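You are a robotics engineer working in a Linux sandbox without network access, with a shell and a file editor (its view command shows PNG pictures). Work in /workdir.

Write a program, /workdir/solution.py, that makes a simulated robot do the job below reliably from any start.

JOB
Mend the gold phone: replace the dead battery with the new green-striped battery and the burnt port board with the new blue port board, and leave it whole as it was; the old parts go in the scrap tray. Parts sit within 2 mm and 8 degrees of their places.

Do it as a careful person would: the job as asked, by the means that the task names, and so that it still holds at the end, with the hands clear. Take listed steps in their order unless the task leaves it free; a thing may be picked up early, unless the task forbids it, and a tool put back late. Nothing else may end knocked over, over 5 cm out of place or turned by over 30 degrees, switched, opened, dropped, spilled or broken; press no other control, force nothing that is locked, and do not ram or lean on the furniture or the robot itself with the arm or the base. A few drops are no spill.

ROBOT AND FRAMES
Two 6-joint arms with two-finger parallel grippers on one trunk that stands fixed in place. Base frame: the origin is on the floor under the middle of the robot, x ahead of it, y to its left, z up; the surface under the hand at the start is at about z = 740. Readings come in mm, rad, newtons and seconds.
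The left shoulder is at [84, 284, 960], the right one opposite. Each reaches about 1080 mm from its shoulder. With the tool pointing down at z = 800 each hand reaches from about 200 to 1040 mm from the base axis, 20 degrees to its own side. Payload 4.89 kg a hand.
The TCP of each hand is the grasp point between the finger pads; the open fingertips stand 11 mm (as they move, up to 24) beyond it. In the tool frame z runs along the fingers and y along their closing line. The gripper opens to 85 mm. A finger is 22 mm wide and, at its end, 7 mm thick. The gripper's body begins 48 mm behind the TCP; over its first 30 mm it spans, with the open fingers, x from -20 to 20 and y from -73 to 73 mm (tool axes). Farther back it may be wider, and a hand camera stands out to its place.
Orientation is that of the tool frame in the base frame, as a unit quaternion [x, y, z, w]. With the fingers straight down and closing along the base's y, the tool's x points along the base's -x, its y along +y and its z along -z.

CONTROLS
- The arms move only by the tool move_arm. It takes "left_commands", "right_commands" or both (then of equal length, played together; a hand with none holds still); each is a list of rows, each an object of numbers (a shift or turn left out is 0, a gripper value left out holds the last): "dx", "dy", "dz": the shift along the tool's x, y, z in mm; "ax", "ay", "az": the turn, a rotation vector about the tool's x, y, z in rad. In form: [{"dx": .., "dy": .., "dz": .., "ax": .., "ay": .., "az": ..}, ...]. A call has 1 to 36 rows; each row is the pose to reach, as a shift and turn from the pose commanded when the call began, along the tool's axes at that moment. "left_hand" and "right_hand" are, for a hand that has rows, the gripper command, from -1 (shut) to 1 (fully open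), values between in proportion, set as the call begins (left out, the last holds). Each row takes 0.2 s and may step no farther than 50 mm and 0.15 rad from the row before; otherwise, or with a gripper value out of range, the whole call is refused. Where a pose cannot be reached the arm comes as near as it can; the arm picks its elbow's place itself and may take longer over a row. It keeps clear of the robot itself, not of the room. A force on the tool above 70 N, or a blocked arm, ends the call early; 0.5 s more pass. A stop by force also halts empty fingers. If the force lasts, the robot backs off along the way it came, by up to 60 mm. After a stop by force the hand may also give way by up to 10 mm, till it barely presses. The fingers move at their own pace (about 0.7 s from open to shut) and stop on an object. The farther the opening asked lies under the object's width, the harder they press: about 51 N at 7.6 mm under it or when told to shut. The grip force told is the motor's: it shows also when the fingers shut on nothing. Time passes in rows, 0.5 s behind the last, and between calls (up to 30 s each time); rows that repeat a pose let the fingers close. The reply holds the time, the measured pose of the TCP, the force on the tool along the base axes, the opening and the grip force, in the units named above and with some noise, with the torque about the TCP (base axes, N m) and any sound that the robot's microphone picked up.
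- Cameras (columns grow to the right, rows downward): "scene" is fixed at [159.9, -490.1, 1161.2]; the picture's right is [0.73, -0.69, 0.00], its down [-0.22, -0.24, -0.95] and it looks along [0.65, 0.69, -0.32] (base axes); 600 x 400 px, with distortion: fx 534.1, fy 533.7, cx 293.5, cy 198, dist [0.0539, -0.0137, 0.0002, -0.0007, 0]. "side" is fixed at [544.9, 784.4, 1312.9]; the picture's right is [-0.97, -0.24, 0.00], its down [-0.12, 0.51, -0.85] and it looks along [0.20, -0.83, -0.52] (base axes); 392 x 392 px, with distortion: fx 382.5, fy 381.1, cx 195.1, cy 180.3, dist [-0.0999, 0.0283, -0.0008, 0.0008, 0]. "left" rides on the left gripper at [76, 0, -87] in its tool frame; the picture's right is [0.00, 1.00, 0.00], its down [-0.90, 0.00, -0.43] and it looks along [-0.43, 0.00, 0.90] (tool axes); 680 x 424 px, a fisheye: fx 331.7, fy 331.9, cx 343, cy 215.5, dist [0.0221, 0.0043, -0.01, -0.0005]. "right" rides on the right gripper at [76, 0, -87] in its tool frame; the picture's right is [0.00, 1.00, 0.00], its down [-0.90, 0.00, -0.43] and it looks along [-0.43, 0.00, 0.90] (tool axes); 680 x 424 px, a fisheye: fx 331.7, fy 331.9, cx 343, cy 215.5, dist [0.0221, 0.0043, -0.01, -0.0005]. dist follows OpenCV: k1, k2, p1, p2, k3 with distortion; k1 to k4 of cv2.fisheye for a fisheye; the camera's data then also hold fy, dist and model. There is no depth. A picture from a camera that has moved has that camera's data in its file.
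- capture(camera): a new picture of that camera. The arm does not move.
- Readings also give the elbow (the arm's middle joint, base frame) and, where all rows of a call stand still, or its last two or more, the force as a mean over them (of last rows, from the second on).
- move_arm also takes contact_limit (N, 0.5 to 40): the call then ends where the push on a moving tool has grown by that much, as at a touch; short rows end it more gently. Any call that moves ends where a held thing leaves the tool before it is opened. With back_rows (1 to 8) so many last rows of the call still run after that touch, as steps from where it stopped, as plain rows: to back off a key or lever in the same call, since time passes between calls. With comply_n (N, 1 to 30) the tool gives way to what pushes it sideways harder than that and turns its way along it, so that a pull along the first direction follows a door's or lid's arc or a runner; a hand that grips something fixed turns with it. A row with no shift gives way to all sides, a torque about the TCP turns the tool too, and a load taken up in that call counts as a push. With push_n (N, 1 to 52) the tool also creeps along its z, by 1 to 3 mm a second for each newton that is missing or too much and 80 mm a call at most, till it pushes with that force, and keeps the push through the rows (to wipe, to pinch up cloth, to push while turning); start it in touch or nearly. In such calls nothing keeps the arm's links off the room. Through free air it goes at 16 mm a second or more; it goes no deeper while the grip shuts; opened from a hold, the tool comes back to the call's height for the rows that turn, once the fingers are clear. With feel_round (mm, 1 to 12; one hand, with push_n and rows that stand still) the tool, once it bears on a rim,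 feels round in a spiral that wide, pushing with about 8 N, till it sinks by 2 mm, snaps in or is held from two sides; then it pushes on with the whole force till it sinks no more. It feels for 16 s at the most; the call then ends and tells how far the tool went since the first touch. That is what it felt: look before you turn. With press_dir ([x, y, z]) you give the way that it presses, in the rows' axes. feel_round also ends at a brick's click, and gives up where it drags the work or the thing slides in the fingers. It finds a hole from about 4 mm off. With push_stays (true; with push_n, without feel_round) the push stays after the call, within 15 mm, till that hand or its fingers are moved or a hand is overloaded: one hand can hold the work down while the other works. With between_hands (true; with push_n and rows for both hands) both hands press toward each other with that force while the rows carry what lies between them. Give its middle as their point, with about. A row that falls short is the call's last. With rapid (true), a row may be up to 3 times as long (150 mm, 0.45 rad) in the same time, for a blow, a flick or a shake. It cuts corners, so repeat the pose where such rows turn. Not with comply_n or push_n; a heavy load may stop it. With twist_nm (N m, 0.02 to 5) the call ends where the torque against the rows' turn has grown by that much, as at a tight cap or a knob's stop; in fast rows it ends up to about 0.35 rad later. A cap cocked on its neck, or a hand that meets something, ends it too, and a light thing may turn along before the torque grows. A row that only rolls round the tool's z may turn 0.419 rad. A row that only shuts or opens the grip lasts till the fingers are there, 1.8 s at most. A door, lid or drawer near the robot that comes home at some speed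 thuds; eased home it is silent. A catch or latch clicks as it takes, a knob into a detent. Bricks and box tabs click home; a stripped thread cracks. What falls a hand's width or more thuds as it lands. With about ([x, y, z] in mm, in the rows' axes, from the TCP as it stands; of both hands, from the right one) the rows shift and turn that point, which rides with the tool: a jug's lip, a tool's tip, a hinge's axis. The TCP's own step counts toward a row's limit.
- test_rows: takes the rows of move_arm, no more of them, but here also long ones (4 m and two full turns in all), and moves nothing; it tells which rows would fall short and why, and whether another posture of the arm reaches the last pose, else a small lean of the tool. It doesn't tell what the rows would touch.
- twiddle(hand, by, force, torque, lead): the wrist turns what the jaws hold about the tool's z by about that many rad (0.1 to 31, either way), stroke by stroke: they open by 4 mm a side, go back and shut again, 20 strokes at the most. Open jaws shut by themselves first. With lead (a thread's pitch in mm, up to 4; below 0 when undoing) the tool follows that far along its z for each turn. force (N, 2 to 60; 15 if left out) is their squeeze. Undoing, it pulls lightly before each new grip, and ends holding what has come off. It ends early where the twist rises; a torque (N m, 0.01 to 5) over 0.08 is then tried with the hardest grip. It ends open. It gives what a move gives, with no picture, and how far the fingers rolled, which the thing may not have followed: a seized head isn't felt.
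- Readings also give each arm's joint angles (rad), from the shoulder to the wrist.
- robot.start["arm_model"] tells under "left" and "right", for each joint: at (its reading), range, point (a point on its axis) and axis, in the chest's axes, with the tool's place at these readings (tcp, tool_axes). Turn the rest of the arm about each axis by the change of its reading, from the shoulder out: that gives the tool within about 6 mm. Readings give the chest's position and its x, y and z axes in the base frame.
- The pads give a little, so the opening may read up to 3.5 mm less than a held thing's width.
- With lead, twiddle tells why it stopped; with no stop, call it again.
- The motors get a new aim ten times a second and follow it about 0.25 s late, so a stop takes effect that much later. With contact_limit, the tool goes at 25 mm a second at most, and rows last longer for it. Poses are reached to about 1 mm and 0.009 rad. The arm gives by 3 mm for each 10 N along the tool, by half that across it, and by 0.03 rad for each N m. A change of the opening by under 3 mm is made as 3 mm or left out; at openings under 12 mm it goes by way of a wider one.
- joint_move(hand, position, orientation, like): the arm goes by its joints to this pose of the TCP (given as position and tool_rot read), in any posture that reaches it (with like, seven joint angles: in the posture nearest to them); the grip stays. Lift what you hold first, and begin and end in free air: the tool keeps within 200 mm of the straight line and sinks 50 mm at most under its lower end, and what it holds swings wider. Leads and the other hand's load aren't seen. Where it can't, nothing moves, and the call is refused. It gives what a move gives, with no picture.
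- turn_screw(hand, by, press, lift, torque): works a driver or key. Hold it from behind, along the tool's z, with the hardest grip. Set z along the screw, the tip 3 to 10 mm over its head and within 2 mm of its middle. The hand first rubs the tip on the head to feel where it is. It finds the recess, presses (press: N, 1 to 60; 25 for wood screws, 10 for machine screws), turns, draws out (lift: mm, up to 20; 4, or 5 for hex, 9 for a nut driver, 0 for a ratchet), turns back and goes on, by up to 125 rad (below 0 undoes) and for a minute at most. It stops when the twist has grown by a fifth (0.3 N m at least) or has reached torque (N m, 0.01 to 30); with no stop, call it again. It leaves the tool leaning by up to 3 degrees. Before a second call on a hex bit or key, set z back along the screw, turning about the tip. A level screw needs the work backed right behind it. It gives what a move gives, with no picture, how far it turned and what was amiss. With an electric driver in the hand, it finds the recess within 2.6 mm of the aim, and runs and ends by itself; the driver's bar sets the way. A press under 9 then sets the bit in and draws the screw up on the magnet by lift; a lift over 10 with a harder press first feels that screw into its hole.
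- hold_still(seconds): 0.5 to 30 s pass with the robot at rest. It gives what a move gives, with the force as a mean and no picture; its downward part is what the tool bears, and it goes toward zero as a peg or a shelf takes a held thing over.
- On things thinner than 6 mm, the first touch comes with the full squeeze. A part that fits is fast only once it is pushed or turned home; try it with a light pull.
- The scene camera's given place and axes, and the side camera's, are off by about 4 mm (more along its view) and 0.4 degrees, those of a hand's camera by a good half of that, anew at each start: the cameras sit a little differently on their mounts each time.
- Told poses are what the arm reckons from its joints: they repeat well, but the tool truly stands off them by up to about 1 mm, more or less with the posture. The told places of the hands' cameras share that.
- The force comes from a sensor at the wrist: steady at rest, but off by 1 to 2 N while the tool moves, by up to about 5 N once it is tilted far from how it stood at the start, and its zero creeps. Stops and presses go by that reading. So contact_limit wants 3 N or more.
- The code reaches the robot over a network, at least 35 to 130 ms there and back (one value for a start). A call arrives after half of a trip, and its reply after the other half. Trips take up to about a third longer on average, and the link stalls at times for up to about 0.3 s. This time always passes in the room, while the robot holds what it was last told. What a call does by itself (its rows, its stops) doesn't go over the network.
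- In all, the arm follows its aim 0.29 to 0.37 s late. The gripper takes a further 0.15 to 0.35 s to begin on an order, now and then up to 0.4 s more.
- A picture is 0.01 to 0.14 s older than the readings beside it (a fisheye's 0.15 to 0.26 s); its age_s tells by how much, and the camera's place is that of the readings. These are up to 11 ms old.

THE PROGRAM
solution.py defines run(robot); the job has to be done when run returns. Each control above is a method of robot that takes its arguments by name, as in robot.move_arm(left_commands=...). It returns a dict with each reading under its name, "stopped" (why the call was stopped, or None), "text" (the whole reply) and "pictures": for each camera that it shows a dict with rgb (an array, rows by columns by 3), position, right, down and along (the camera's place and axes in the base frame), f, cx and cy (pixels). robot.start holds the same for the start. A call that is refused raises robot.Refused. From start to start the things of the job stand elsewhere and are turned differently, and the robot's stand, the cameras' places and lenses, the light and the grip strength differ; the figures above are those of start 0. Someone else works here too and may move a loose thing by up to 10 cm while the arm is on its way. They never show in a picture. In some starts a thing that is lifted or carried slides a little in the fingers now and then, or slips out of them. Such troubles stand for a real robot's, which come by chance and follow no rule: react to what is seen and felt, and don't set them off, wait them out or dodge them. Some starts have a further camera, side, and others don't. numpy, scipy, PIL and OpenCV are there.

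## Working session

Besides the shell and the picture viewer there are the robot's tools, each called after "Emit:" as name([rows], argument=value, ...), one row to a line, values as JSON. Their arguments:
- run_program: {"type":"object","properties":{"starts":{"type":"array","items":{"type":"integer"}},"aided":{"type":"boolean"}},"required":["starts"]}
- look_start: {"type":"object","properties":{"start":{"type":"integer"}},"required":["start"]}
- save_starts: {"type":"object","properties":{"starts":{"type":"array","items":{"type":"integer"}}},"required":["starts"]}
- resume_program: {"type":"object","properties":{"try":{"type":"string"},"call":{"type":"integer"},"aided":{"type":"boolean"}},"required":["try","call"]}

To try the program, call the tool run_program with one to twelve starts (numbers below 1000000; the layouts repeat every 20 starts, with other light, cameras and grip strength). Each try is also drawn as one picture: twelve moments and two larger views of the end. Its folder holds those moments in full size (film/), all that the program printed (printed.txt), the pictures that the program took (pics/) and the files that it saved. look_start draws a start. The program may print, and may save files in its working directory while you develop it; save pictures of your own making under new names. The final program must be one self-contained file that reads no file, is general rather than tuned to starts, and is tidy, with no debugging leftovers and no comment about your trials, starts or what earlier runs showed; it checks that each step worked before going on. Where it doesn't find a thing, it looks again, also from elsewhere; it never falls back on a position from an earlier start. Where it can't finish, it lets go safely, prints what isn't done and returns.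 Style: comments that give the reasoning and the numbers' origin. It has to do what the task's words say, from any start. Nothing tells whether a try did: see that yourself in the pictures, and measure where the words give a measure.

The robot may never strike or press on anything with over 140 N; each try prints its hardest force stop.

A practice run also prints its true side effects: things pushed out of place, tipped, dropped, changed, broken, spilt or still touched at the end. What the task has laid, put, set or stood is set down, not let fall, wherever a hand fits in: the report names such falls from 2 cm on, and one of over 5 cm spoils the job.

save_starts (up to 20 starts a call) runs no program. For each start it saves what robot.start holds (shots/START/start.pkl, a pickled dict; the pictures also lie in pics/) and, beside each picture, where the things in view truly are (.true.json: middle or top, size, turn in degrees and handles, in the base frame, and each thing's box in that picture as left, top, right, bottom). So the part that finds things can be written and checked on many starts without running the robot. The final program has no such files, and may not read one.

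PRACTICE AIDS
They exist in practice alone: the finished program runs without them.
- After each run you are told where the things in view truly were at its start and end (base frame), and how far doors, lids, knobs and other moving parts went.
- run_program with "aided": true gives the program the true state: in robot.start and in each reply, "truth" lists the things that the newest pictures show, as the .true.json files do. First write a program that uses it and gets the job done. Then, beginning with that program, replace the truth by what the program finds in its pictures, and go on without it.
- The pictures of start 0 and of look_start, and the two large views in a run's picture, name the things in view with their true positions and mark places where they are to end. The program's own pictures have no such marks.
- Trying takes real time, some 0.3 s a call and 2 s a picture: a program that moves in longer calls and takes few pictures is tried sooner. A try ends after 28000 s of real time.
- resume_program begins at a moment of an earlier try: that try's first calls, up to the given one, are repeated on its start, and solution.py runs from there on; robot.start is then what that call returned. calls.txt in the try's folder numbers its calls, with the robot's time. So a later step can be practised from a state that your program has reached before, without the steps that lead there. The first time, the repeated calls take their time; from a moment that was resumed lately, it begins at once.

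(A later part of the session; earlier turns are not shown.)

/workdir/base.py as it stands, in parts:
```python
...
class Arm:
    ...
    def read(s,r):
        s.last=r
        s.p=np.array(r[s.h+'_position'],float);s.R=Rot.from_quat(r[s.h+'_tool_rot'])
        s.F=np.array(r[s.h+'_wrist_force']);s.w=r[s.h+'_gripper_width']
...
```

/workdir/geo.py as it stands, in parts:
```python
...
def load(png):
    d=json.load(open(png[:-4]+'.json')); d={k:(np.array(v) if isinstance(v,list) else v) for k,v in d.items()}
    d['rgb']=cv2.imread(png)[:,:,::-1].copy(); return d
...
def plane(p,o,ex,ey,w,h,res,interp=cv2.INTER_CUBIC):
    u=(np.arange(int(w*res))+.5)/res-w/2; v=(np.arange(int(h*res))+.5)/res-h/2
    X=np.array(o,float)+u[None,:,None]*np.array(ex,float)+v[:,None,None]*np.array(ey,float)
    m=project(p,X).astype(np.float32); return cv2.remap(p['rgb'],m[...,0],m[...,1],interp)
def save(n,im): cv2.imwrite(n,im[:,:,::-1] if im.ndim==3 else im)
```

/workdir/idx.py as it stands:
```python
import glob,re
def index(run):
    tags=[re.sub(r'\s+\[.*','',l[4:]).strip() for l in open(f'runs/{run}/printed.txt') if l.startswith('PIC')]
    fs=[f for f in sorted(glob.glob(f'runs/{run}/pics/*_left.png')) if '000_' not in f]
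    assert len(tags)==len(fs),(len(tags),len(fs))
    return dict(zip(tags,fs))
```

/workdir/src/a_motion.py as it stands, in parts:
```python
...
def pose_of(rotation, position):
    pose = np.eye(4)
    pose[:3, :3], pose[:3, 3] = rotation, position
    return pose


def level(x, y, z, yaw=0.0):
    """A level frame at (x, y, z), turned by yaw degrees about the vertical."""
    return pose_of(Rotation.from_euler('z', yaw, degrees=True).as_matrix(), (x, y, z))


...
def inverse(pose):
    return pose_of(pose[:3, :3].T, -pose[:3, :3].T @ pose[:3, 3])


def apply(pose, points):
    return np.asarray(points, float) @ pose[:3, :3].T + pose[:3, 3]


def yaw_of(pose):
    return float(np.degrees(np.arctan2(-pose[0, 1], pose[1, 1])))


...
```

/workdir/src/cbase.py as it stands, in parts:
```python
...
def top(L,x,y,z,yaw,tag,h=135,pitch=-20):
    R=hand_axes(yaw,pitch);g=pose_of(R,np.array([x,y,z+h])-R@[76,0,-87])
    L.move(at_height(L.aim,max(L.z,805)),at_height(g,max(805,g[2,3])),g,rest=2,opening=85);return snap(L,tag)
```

```bash
cd /workdir && cat runs/023_start5/printed.txt | cut -c1-260
```

```text
3 [(False, np.float64(-7.7)), (False, np.float64(-8.2)), (False, np.float64(-7.6)), (False, np.float64(-7.8)), (False, np.float64(-8.2)), (False, np.float64(-8.2)), (False, np.float64(-8.7)), (False, np.float64(-8.3))]
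4 [(False, np.float64(-8.4)), (False, np.float64(-7.7)), (False, np.float64(-8.0)), (False, np.float64(-7.6)), (False, np.float64(-7.6)), (False, np.float64(-7.7)), (False, np.float64(-7.7)), (False, np.float64(-7.5))]
probe battery top [735.  235.3] tip 769.6 0.0 [-0.6  0.2  1.3] True
probe shield [784.7 241.4] tip 771.3 0.0 [-0.9 -0.4  1.2] True
probe retainer [769.7 240.1] tip 771.3 0.0 [0.  0.1 1.2] True
probe motor [686.5 233.1] tip 770.1 0.0 [-0.9 -0.4  2. ] True
probe port [680.2 246.8] tip 769.9 0.0 [ 0.1 -0.2  1.1] True
probe deck [735.3 246.9] tip 764.62 54.8 [-0.4 -0.2  1.6] True
probe retainer grip [777.5 249.1] tip 764.9 53.5 [-0.8  0.   2. ] True
    mv [777.7 248.3 797.2] -> [777.7, 248.0, 796.7] F [-0.2 -0.1  0.3] w 53.5 0.0 {'left_hand': 0.24705882352941178}  []
    mv [777.7 248.3 790.2] -> [778.0, 247.9, 790.3] F [-0.1 -0.2  0.4] w 53.5 0.1 {}  []
    mv [777.7 248.3 787.2] -> [777.9, 248.1, 787.5] F [-0.6 -0.4  0.7] w 53.5 0.0 {'contact_limit': 3}  []
    mv [777.7 248.3 797.2] -> [777.5, 248.3, 796.8] F [-0.5  0.1  0.4] w 53.5 0.0 {'left_hand': 0.24705882352941178}  []
    mv [777.7 248.3 790.2] -> [777.7, 248.1, 790.0] F [-0.1  0.2  0.8] w 53.5 0.0 {}  []
    mv [777.7 248.3 787.2] -> [777.7, 248.1, 787.1] F [-0.5 -0.2  0.7] w 53.5 0.1 {'contact_limit': 3}  []
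    mv [777.7 248.3 797.2] -> [777.5, 248.2, 797.1] F [-0.2  0.4  0.7] w 53.5 0.1 {'left_hand': 0.24705882352941178}  []
    mv [777.7 248.3 790.2] -> [777.7, 248.3, 790.4] F [-0.5  0.   0.6] w 53.5 0.1 {}  []
    mv [777.7 248.3 787.2] -> [777.8, 248.1, 787.4] F [-0.5  0.1  0.4] w 53.5 0.0 {'contact_limit': 3}  []
    mv [777.7 248.2 787.3] -> [778.1, 248.4, 789.2] F [-0.5  0.2  4.7] w 44.9 46.5 {'left_hand': -1.0}  ['heard: pop']
```

```bash
cd /workdir && python - <<'EOF'
import sys;sys.path.insert(0,'/workdir')
from idx import *;from geo import *
I=index('022_start7')
spots=dict(speaker=(600,207,745.5),guard=(600,287,745.5),retainer=(600,357,744.5),ribbon=(500,217,744),battery=(502,297,744.5),motor=(520,362,744),board=(470,362,741.2))
ims=[plane(load(I[n+' parked top']),c,[0,-1,0],[-1,0,0],60 if n not in('ribbon','motor') else 30,90,5) for n,c in spots.items()]
a=np.hstack(ims)
def rot(t,c,yaw,w):
    y=np.radians(yaw+90);return plane(load(I[t]),c,[np.sin(y),-np.cos(y),0],[-np.cos(y),-np.sin(y),0],w,90,5)
b=np.hstack([rot('green-striped battery',[664,11,757.5],-112,70),rot('green-striped battery 90',[664,11,757.5],-112,70),rot('blue port board',[625,-74,754.2],-112,70),rot('blue port board 90',[625,-74,754.2],-112,70),plane(load(I['shell parked top']),[570,437,748.3],[0,-1,0],[-1,0,0],80,90,5)])
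save('tmp/m.png',np.vstack([a,b]))
EOF
```

```text
(no output)
```

View /workdir/tmp/m.png

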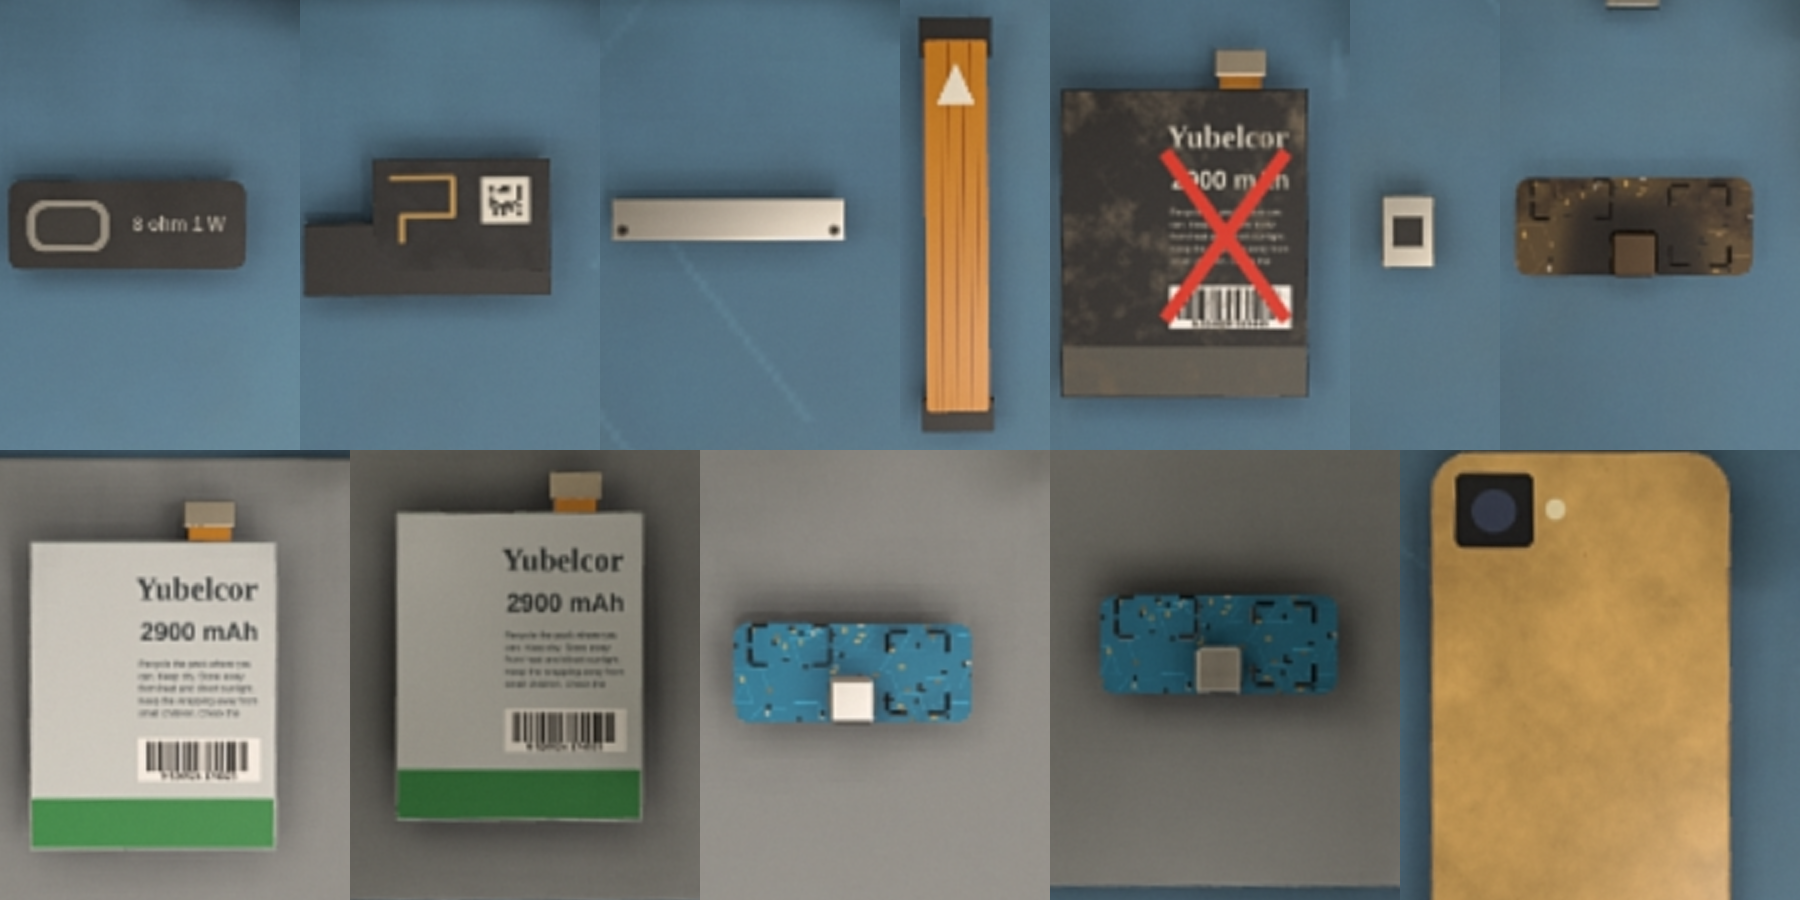

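```bash
cd /workdir && python - <<'EOF'
import sys;sys.path.insert(0,'/workdir')
from idx import *;from geo import *
I=index('022_start16')
rows=[]
for t in ('hover','gripped','lifted','parked hover'):
    r=[]
    for n in ('shell','speaker','guard','retainer','ribbon','battery','motor','board'):
        im=cv2.imread(I[n+' '+t])[::-1,::-1];r.append(im[40:330,205:465])
    rows.append(np.hstack(r))
cv2.imwrite('tmp/m.png',np.vstack(rows))
EOF
```

```text
(no output)
```

View /workdir/tmp/m.png

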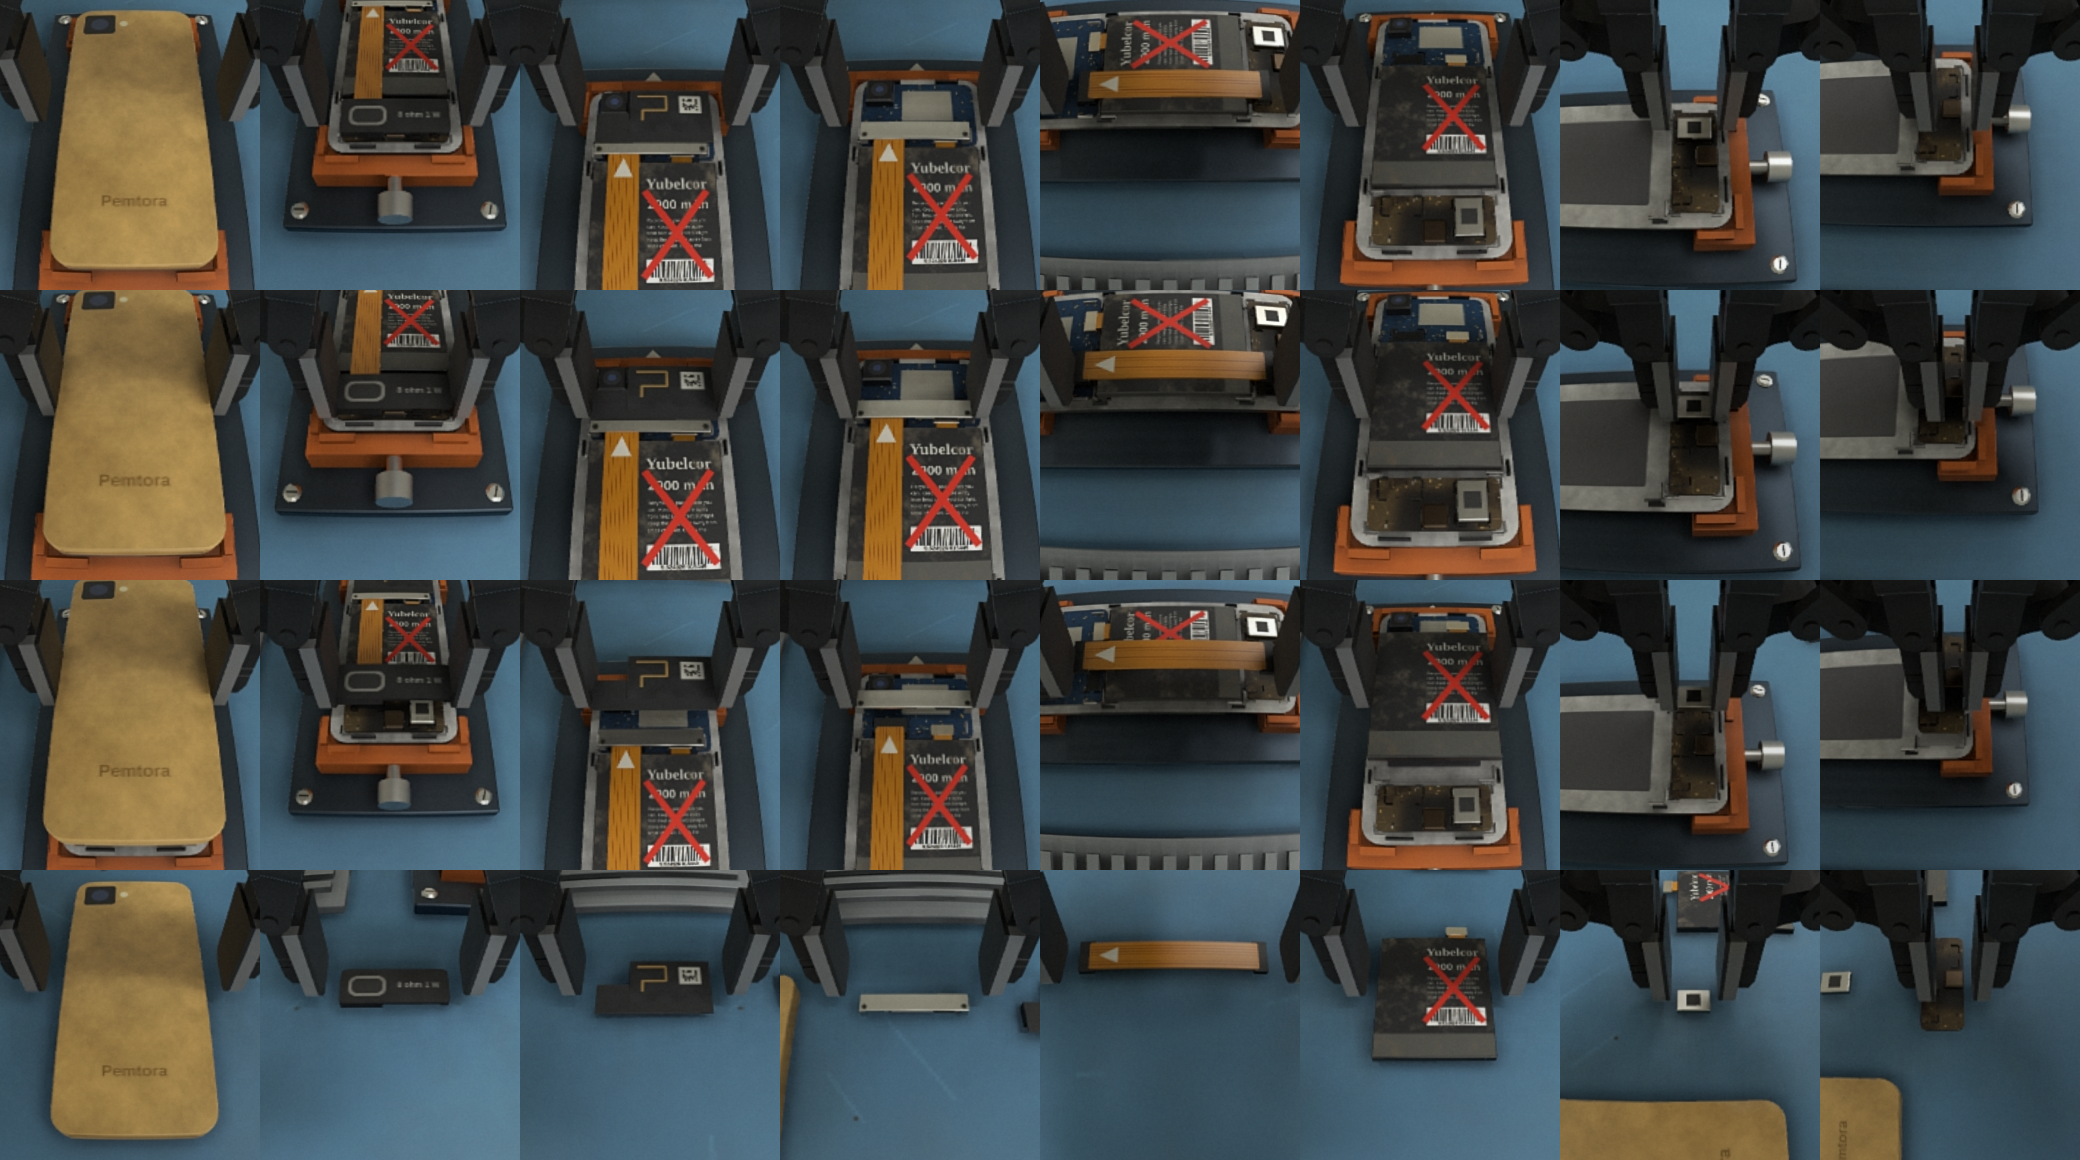

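```bash
cd /workdir && cat > src/b_vision.py <<'EOF'


# ---------------------------------------------------------------- seeing

class View:
    """A hand camera's picture. `mount` is the camera's true pose in its told frame."""

    def __init__(self, picture, mount=np.eye(4)):
        self.picture = picture
        self.rgb = np.asarray(picture['rgb'], np.float32)
        axes = np.column_stack([picture[key] for key in ('right', 'down', 'along')])
        self.told = pose_of(Rotation.from_matrix(axes).as_matrix(), picture['position'])
        self.camera = self.told @ mount

    def pixels(self, points, camera=None):
        """Where points of the base frame show, by OpenCV's fisheye model."""
        lens = self.picture
        x, y, z = np.moveaxis(apply(inverse(self.camera if camera is None else camera), points), -1, 0)
        off_axis = np.hypot(x, y) + 1e-9
        angle = np.arctan2(off_axis, z)
        scale = angle * np.polyval([*lens['dist'][::-1], 1.0], angle ** 2) / off_axis
        scale[angle > 1.1] = 1e3    # beyond the lens's round field: send it off the picture
        return np.stack([lens['cx'] + lens['f'] * scale * x, lens['cy'] + lens['fy'] * scale * y], -1)

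    def colours(self, grid):
        """The colours at a 2-D grid of points; black where they are out of view."""
        where = np.clip(self.pixels(grid), -1e4, 1e4).astype(np.float32)
        return cv2.remap(self.rgb, where[..., 0], where[..., 1], cv2.INTER_CUBIC)

    def plan(self, frame, half_x, half_y, cell):
        """The plane z = 0 of the frame as a map: rows run along its x, columns along its y."""
        return self.colours(apply(frame, grid_of(half_x, half_y, cell)))


def grid_of(half_x, half_y, cell):
    x, y = (cell * np.arange(-round(half / cell), round(half / cell) + 1) for half in (half_x, half_y))
    return np.stack([*np.meshgrid(x, y, indexing='ij'), np.zeros((len(x), len(y)))], -1)


class Looks:
    """A thing seen from above, as coloured rectangles (x0, x1, y0, y1, z, colour), later ones on top.

    `solids` have side walls and make the outline; `prints` lie flat on them and have sharp
    borders; `stains` (text, speckles) only tint the template.
    """

    def __init__(self, solids, prints=(), stains=()):
        self.patches = [*solids, *stains, *prints]
        bounds = np.array([patch[:4] for patch in solids], float)
        self.half = np.abs(bounds).reshape(-1, 2, 2).max(axis=(0, 2))
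        self.radius = float(np.hypot(*self.half))
        points, normals, solid = [], [], []
        for patch in [*solids, *prints]:
            x0, x1, y0, y1, z, _ = patch
            corners = np.array([(x0, y0, z), (x1, y0, z), (x1, y1, z), (x0, y1, z)], float)
            for a, b in zip(corners, np.roll(corners, -1, axis=0)):
                length = np.linalg.norm(b - a)
                # Corners are rounded or blurred, so an eighth is left out at each end.
                for share in np.linspace(0.13, 0.87, int(np.clip(length / 1.2, 3, 30))):
                    points.append(a + share * (b - a))
                    normals.append(np.cross(b - a, (0, 0, 1)) / length)
                    solid.append(patch in solids)
        points, normals = np.array(points), np.array(normals)
        inside, outside = self.paint(points - 0.2 * normals), self.paint(points + 0.2 * normals)
        shows = np.isnan(outside[:, 0]) | (np.abs(outside - inside).sum(axis=1) > 40)
        self.points, self.normals, self.solid = points[shows], normals[shows], np.array(solid)[shows]
        self.step = (outside - inside)[shows]    # NaN on the outline: any ground may lie there

    def paint(self, points, ground=np.nan):
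        colours = np.empty(points.shape, np.float32)
        colours[...] = ground
        x, y = points[..., 0], points[..., 1]
        for x0, x1, y0, y1, _, colour in self.patches:
            colours[(x >= x0) & (x <= x1) & (y >= y0) & (y <= y1)] = colour
        return colours


def find_edges(view, looks, pose, reach):
    """Seek each edge of the model along its normal: (indices, offsets in mm, weights)."""
    points, normals = apply(pose, looks.points), looks.normals @ pose[:3, :3].T
    sight = view.camera[:3, 3] - points
    # A wall that faces the camera shows as a second edge; up to a slope of 0.08 it is too thin to matter.
    use = np.flatnonzero(~looks.solid | ((sight * normals).sum(axis=1) < 0.08 * sight[:, 2]))
    points, normals = points[use], normals[use]
    tick = 0.1
    offsets = tick * np.arange(-round(reach / tick) - 10, round(reach / tick) + 11)
    lines = points[:, None] + offsets[None, :, None] * normals[:, None]
    along = np.cross(normals, pose[:3, 2])[:, None]
    profile = np.mean([view.colours(lines + side * along) for side in (-0.4, 0.0, 0.4)], axis=0)
    # The slope is smoothed over 0.3 mm, about one pixel at the working distance.
    slope = np.gradient(cv2.GaussianBlur(profile, (19, 1), 0.3 / tick), tick, axis=1)[:, 10:-10]
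    step = looks.step[use]
    known = ~np.isnan(step[:, 0])
    strength = np.linalg.norm(slope, axis=2)
    way = step[known] / np.linalg.norm(step[known], axis=1, keepdims=True)
    strength[known] = np.einsum('ijk,ik->ij', slope[known], way)
    offsets = offsets[10:-10]
    peaks = np.zeros_like(strength)
    middle = strength[:, 1:-1]
    peaks[:, 1:-1] = middle * ((middle > strength[:, :-2]) & (middle >= strength[:, 2:]))
    best = np.argmax(peaks * np.exp(-0.5 * (offsets / reach) ** 2), axis=1)
    rows = np.arange(len(use))
    height = peaks[rows, best]
    # Grain alone makes slopes of about 10 grey levels a mm.
    found = (height > 14) & (profile.min(axis=(1, 2)) > 0)
    rows, best, height = rows[found], best[found], height[found]
    left, right = strength[rows, best - 1], strength[rows, best + 1]
    fine = 0.5 * tick * (left - right) / (left + right - 2 * height)
    return use[found], offsets[best] + fine, np.minimum(height / 60, 1.0), len(use)


def fit(view, looks, pose, reaches=(1.6, 1.0, 0.7)):
    """Slide and turn the model in its plane onto the edges: (pose, share of the edges that agree)."""
    for reach in reaches:
        index, offset, weight, sought = find_edges(view, looks, pose, reach)
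        point, normal = looks.points[index], looks.normals[index]
        lever = np.column_stack([normal[:, :2], np.cross(point, normal)[:, 2] / looks.radius])
        change = np.zeros(3)
        for _ in range(8):
            miss = offset - lever @ change
            trust = weight / (1 + (miss / (0.25 * reach)) ** 2) ** 2
            # The small diagonal keeps a direction that no edge shows where it was.
            change = np.linalg.solve(lever.T * trust @ lever + 0.05 * np.eye(3), lever.T * trust @ offset)
        pose = pose @ level(change[0], change[1], 0.0, np.degrees(change[2] / looks.radius))
    return pose, np.sum(np.abs(offset - lever @ change) < 0.4) / max(sought, 1)
EOF
cat > vt.py <<'EOF'
import sys;sys.path.insert(0,'/workdir')
import json,os
from idx import *
exec(open('/workdir/src/a_motion.py').read());exec(open('/workdir/src/b_vision.py').read())
def loadpic(png):
    d=json.load(open(png[:-4]+'.json')); d={k:(np.array(v) if isinstance(v,list) else v) for k,v in d.items()}
    d['rgb']=cv2.imread(png)[:,:,::-1].copy(); return d
def show(view,frame,hx,hy,cell,looks=None,pose=None,grid=True,reach=.7):
    im=np.clip(view.plan(frame,hx,hy,cell),0,255).astype(np.uint8)[::-1,::-1,::-1].copy()
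    H,W=im.shape[:2]
    def px(x,y): return (int(round((W-1)/2-y/cell)),int(round((H-1)/2-x/cell)))
    if grid:
        for g in range(-int(hx//5)*5,int(hx)+1,5):
            u,v=px(g,hy);cv2.line(im,(0,v),(6,v),(0,255,255),1);cv2.putText(im,str(g),(8,v+4),0,.35,(0,255,255),1)
        for g in range(-int(hy//5)*5,int(hy)+1,5):
            u,v=px(hx,g);cv2.line(im,(u,0),(u,6),(0,255,255),1)
            if g%10==0: cv2.putText(im,str(g),(u-8,18),0,.35,(0,255,255),1)
    if looks is not None:
        idx,off,w,n=find_edges(view,looks,pose,reach);o=dict(zip(idx,off))
        P=apply(pose,looks.points);C=view.camera[:3,3]
        P=apply(inverse(frame),P);C=apply(inverse(frame),C);P=C+(P-C)*(C[2]/(C[2]-P[:,2]))[:,None]
        for i,p in enumerate(P):
            cv2.circle(im,px(p[0],p[1]),1,(255,0,255) if i not in o else (0,255,0) if abs(o[i])<.4 else (0,0,255),-1)
    return im
def tile(ims,cols,out='tmp/m.png'):
    h=max(i.shape[0] for i in ims);rows=[]
    for k in range(0,len(ims),cols):
        r=ims[k:k+cols];h=max(i.shape[0] for i in r);rows.append(np.hstack([cv2.copyMakeBorder(i,0,h-i.shape[0],0,2,0) for i in r]))
    w=max(r.shape[1] for r in rows);cv2.imwrite(out,np.vstack([cv2.copyMakeBorder(r,0,2,0,w-r.shape[1],0) for r in rows]))
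EOF
cat > t.py <<'EOF'
from vt import *
GOLD=(195,155,85);BLACK=(35,35,38)
shell=Looks([(-63,63,-29,29,0,GOLD)],[(44.5,59,9,24,0,BLACK)])
def ba(views,looks,pose,freez=True):
    mount=np.eye(4);x=np.zeros(10)
    for it,reach in enumerate((6,3,1.2,.7)):
        obs=[]
        for v in views:
            v.camera=v.told@mount
            p,q=fit(v,looks,pose,(reach,min(reach,2.5),min(reach,1.2)))
            i,o,w,n=find_edges(v,looks,p,min(reach,1.0))
            P=apply(p,looks.points[i]+o[:,None]*looks.normals[i]);T=np.cross(looks.normals[i],(0,0,1))@p[:3,:3].T
            a=v.pixels(P);t=v.pixels(P+.5*T)-a;nn=np.c_[-t[:,1],t[:,0]];nn/=np.linalg.norm(nn,axis=1)[:,None]
            obs.append((v,i,a,nn,w))
        def model(x): return pose_of(Rotation.from_rotvec(x[3:6]/100).as_matrix(),x[:3]),pose0@level(*x[6:10])
        if it==0: pose0=pose
        def res(x):
            m,p=model(x)
            return np.concatenate([w*((v.pixels(apply(p,looks.points[i]),v.told@m)-a)*nn).sum(1) for v,i,a,nn,w in obs]+[x[:3]/3,x[3:6]/.5,[x[8]*(.3 if freez else 30)]])
        r=least_squares(res,x,loss='soft_l1',f_scale=.5);x=r.x;mount,pose=model(x)
    for v in views:v.camera=v.told@mount
    return mount,pose,x,np.median(np.abs(r.fun))
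if __name__=='__main__':
  ims=[]
  for s in (0,5,16,7):
    I=index(f'022_start{s}');y=247 if s==5 else 147
    V=[View(loadpic(I['closed '+t])) for t in ('0','90','-90','0v','-90v','0b')]
    for fz in (True,False):
        m,p,x,e=ba(V,shell,level(739,y,771.4),fz)
        print(s,np.round(x,2),round(e,2))
        for v in V:
            q,sh=fit(v,shell,p);print('   ',np.round(q[:2,3]-p[:2,3],2),round(yaw_of(q),2),round(sh,2),end='')
        print()
    ims.append(show(V[0],p,70,35,.15,shell,p))
  tile(ims,4)
EOF
python t.py
```

```text
0 [-1.52 -1.13 -1.86 -0.18  0.36 -0.48  1.03 -0.01 -0.76  0.15] 0.24
    [ 0.04 -0.04] 0.18 1.0    [0.1  0.01] 0.06 0.99    [-0.1  -0.07] 0.29 0.94    [-0.17 -0.02] 0.16 0.75    [ 0.14 -0.16] 0.2 1.0    [0.02 0.07] 0.13 0.95
0 [-1.47 -0.99 -2.21 -0.14  0.33 -0.48  1.01  0.   -0.39  0.14] 0.25
    [ 0.09 -0.04] 0.17 1.0    [0.12 0.05] 0.06 0.99    [-0.09 -0.13] 0.28 0.94    [-0.24 -0.01] 0.15 0.75    [ 0.16 -0.08] 0.18 1.0    [-0.06  0.06] 0.12 0.95
5 [ 2.07 -0.96 -4.64 -0.15 -0.1  -0.6   0.48  1.46  1.84  0.39] 0.23
    [ 0.1  -0.34] 0.41 0.97    [-0.03  0.04] 0.53 1.0    [-0.01  0.09] 0.36 1.0    [-0.07  0.04] 0.3 0.75    [ 0.07 -0.14] 0.19 0.93    [-0.04  0.09] 0.42 0.99
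5 [ 2.02 -1.06 -4.27 -0.16 -0.07 -0.6   0.5   1.45  1.46  0.39] 0.24
    [ 0.03 -0.34] 0.41 0.97    [-0.05  0.01] 0.53 1.0    [-0.02  0.15] 0.36 1.0    [-0.01  0.05] 0.3 0.75    [ 0.04 -0.21] 0.19 0.93    [0.03 0.1 ] 0.42 0.99
16 [ 0.78 -1.49 -2.24  0.74  0.13 -0.05 -0.56 -1.64  0.38  0.25] 0.25
    [-0.14  0.09] 0.14 0.98    [ 0.   -0.01] 0.24 0.87    [-0.03 -0.09] 0.27 0.91    [-0.18 -0.03] 0.2 0.72    [-0.    0.14] 0.04 1.0    [ 0.15 -0.09] 0.21 0.96
16 [ 0.73 -1.57 -1.91  0.73  0.16 -0.06 -0.54 -1.65  0.03  0.25] 0.25
    [-0.19  0.1 ] 0.14 0.98    [-0.01 -0.04] 0.24 0.87    [-0.04 -0.04] 0.27 0.91    [-0.11 -0.04] 0.2 0.72    [-0.02  0.06] 0.04 1.0    [ 0.22 -0.09] 0.22 0.96
7 [-3.04  0.47  4.2  -0.18 -0.81 -0.14  1.36 -0.6  -0.55  0.1 ] 0.27
    [ 0.02 -0.11] 0.1 0.92    [-0.03  0.03] 0.22 0.92    [0.08 0.14] 0.12 0.99    [-0.07 -0.02] 0.07 0.7    [ 0.07 -0.38] 0.04 1.0    [-0.1  -0.17] -0.09 0.89
7 [-2.97  0.61  3.83 -0.14 -0.86 -0.14  1.34 -0.59 -0.16  0.1 ] 0.31
    [ 0.08 -0.12] 0.1 0.92    [-0.01  0.06] 0.22 0.92    [0.1  0.08] 0.12 0.99    [-0.15 -0.02] 0.07 0.7    [ 0.08 -0.29] 0.03 1.0    [-0.17 -0.18] -0.1 0.87
```

View /workdir/tmp/m.png

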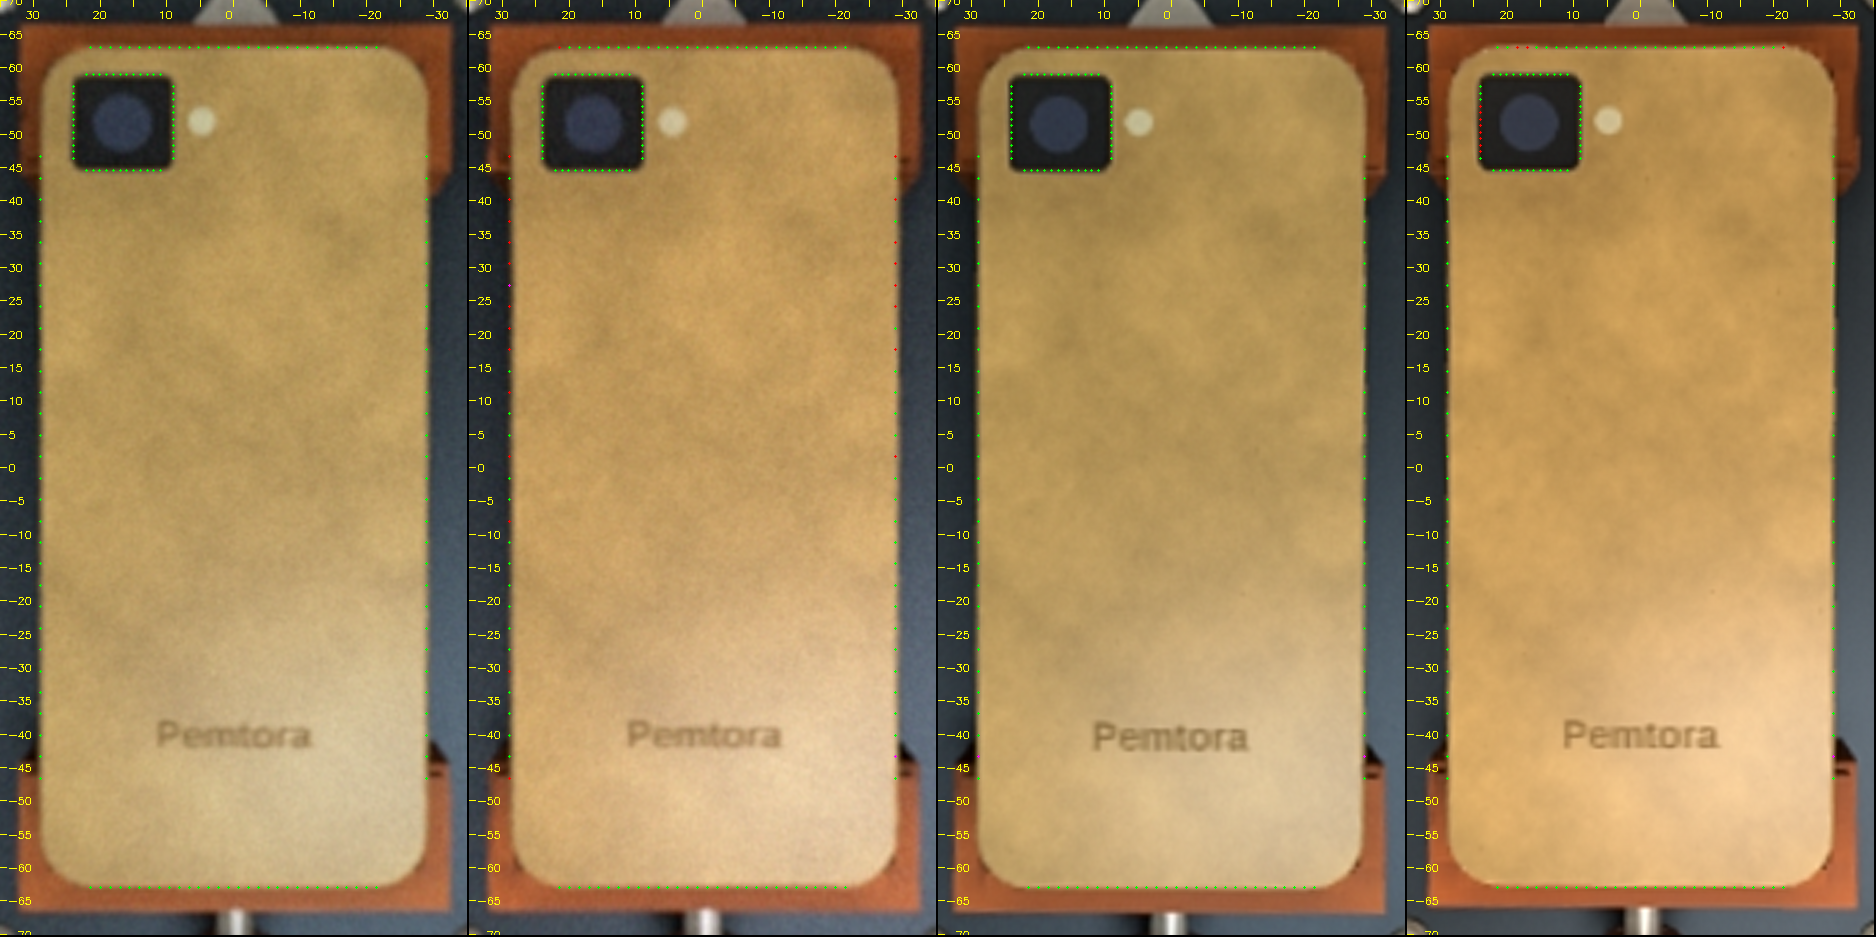

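```bash
cd /workdir; ls; ls src runs | head -80; cat src/a_motion.py
```

```text
base.py
crop.py
geo.py
idx.py
main.py
mont.py
ortho.py
pics
runs
shots
solution.py
src
start0
summ.py
t.py
tmp
vt.py
runs:
002_start0
003_start0
004_start2
005_start0
006_start0
007_start0
008_start0
009_start0
010_start0
011_start0
012_start0
013_start0
014_start0
015_start0
016_start0
017_start0
018_start0
019_start0
020_start0
021_start0
022_start0
022_start16
022_start5
022_start7
023_start5

src:
a_motion.py
b_vision.py
cbase.py
collect.py
dev.py
exp.py
import cv2
import numpy as np
from scipy.optimize import least_squares
from scipy.spatial.transform import Rotation


class Trouble(Exception):
    """A step did not work and trying again has not helped."""


# ---------------------------------------------------------------- poses (4 x 4, mm)

def pose_of(rotation, position):
    pose = np.eye(4)
    pose[:3, :3], pose[:3, 3] = rotation, position
    return pose


def level(x, y, z, yaw=0.0):
    """A level frame at (x, y, z), turned by yaw degrees about the vertical."""
    return pose_of(Rotation.from_euler('z', yaw, degrees=True).as_matrix(), (x, y, z))


def hand_axes(yaw, pitch=0.0):
    """Fingers down, closing along y; then leant by pitch toward +x and turned by yaw."""
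    return Rotation.from_euler('ZY', (yaw, 180.0 - pitch), degrees=True).as_matrix()


def shifted(pose, dx=0.0, dy=0.0, dz=0.0):
    return level(dx, dy, dz) @ pose


def at_height(pose, z):
    return shifted(pose, dz=z - pose[2, 3])


def inverse(pose):
    return pose_of(pose[:3, :3].T, -pose[:3, :3].T @ pose[:3, 3])


def apply(pose, points):
    return np.asarray(points, float) @ pose[:3, :3].T + pose[:3, 3]


def yaw_of(pose):
    return float(np.degrees(np.arctan2(-pose[0, 1], pose[1, 1])))


def wrap(degrees):
    return (degrees + 180.0) % 360.0 - 180.0


def turn_of(pose):
    return Rotation.from_matrix(pose[:3, :3]).as_rotvec()


def between(a, b, share):
    turn = Rotation.from_rotvec(share * turn_of(inverse(a) @ b)).as_matrix()
    return pose_of(a[:3, :3] @ turn, a[:3, 3] + share * (b[:3, 3] - a[:3, 3]))


def fingertips(opening):
    """How far the fingertips stand beyond the TCP: their linkage swings them out as they shut."""
    return float(np.interp(opening, (0, 10, 20, 35, 48, 58, 70, 85),
                           (23.4, 23.8, 23.7, 22.7, 21.0, 18.8, 15.9, 10.5)))


# ---------------------------------------------------------------- the arm

class Arm:
    """One arm, driven to absolute poses.

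    Rows count from the commanded pose, which is not reported. It is tracked in `aim`, and
    drawn toward the measured pose whenever the hand hangs free.
    """

    def __init__(self, robot, side):
        self.robot, self.side = robot, side
        self.sounds = []
        self._read(robot.hold_still(seconds=0.5))
        self.aim = self.pose.copy()

    def _read(self, reply):
        rotation = Rotation.from_quat(reply[self.side + '_tool_rot']).as_matrix()
        self.pose = pose_of(rotation, reply[self.side + '_position'])
        self.force = np.array(reply[self.side + '_wrist_force'], float)
        self.opening = reply[self.side + '_gripper_width']
        self.squeeze = reply[self.side + '_gripper_force']
        self.sounds += [line for line in reply['text'].splitlines() if line.startswith('heard')]

    @property
    def z(self):
        return self.pose[2, 3]

    def heard(self, word):
        return any(word in line for line in self.sounds)

    def move(self, *goals, step=40.0, rest=0, opening=None, free=True, **limits):
        """Go through the goals in straight lines; the reason if the call was stopped, else None."""
        path, last = [], self.aim
        for goal in goals:
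            way = inverse(last) @ goal
            rows = int(np.ceil(max(np.linalg.norm(way[:3, 3]) / step,
                                   np.linalg.norm(turn_of(way)) / 0.14, 1e-6)))
            path += [between(last, goal, (i + 1) / rows) for i in range(rows)]
            last = goal
        path += [last] * rest
        if opening is not None:
            limits[self.side + '_hand'] = float(np.clip(opening / 42.5 - 1.0, -1.0, 1.0))
        for first in range(0, len(path), 36):
            leg = path[first:first + 36]
            rows = [dict(zip(('dx', 'dy', 'dz', 'ax', 'ay', 'az'),
                             map(float, (*way[:3, 3], *turn_of(way)))))
                    for way in (inverse(self.aim) @ pose for pose in leg)]
            reply = self.robot.move_arm(**{self.side + '_commands': rows}, **limits)
            self._read(reply)
            trace(self, reply, leg, limits)  # DEV
            short = 'out of reach' in reply['text']
            if reply['stopped'] or short:
                self.aim = self.pose.copy()
                return reply['stopped'] or 'out of reach'
            self.aim = between(leg[-1], self.pose, 0.4) if free else leg[-1]
        return None

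    def set_opening(self, opening):
        return self.move(self.aim, opening=opening, rest=2, free=False)
```

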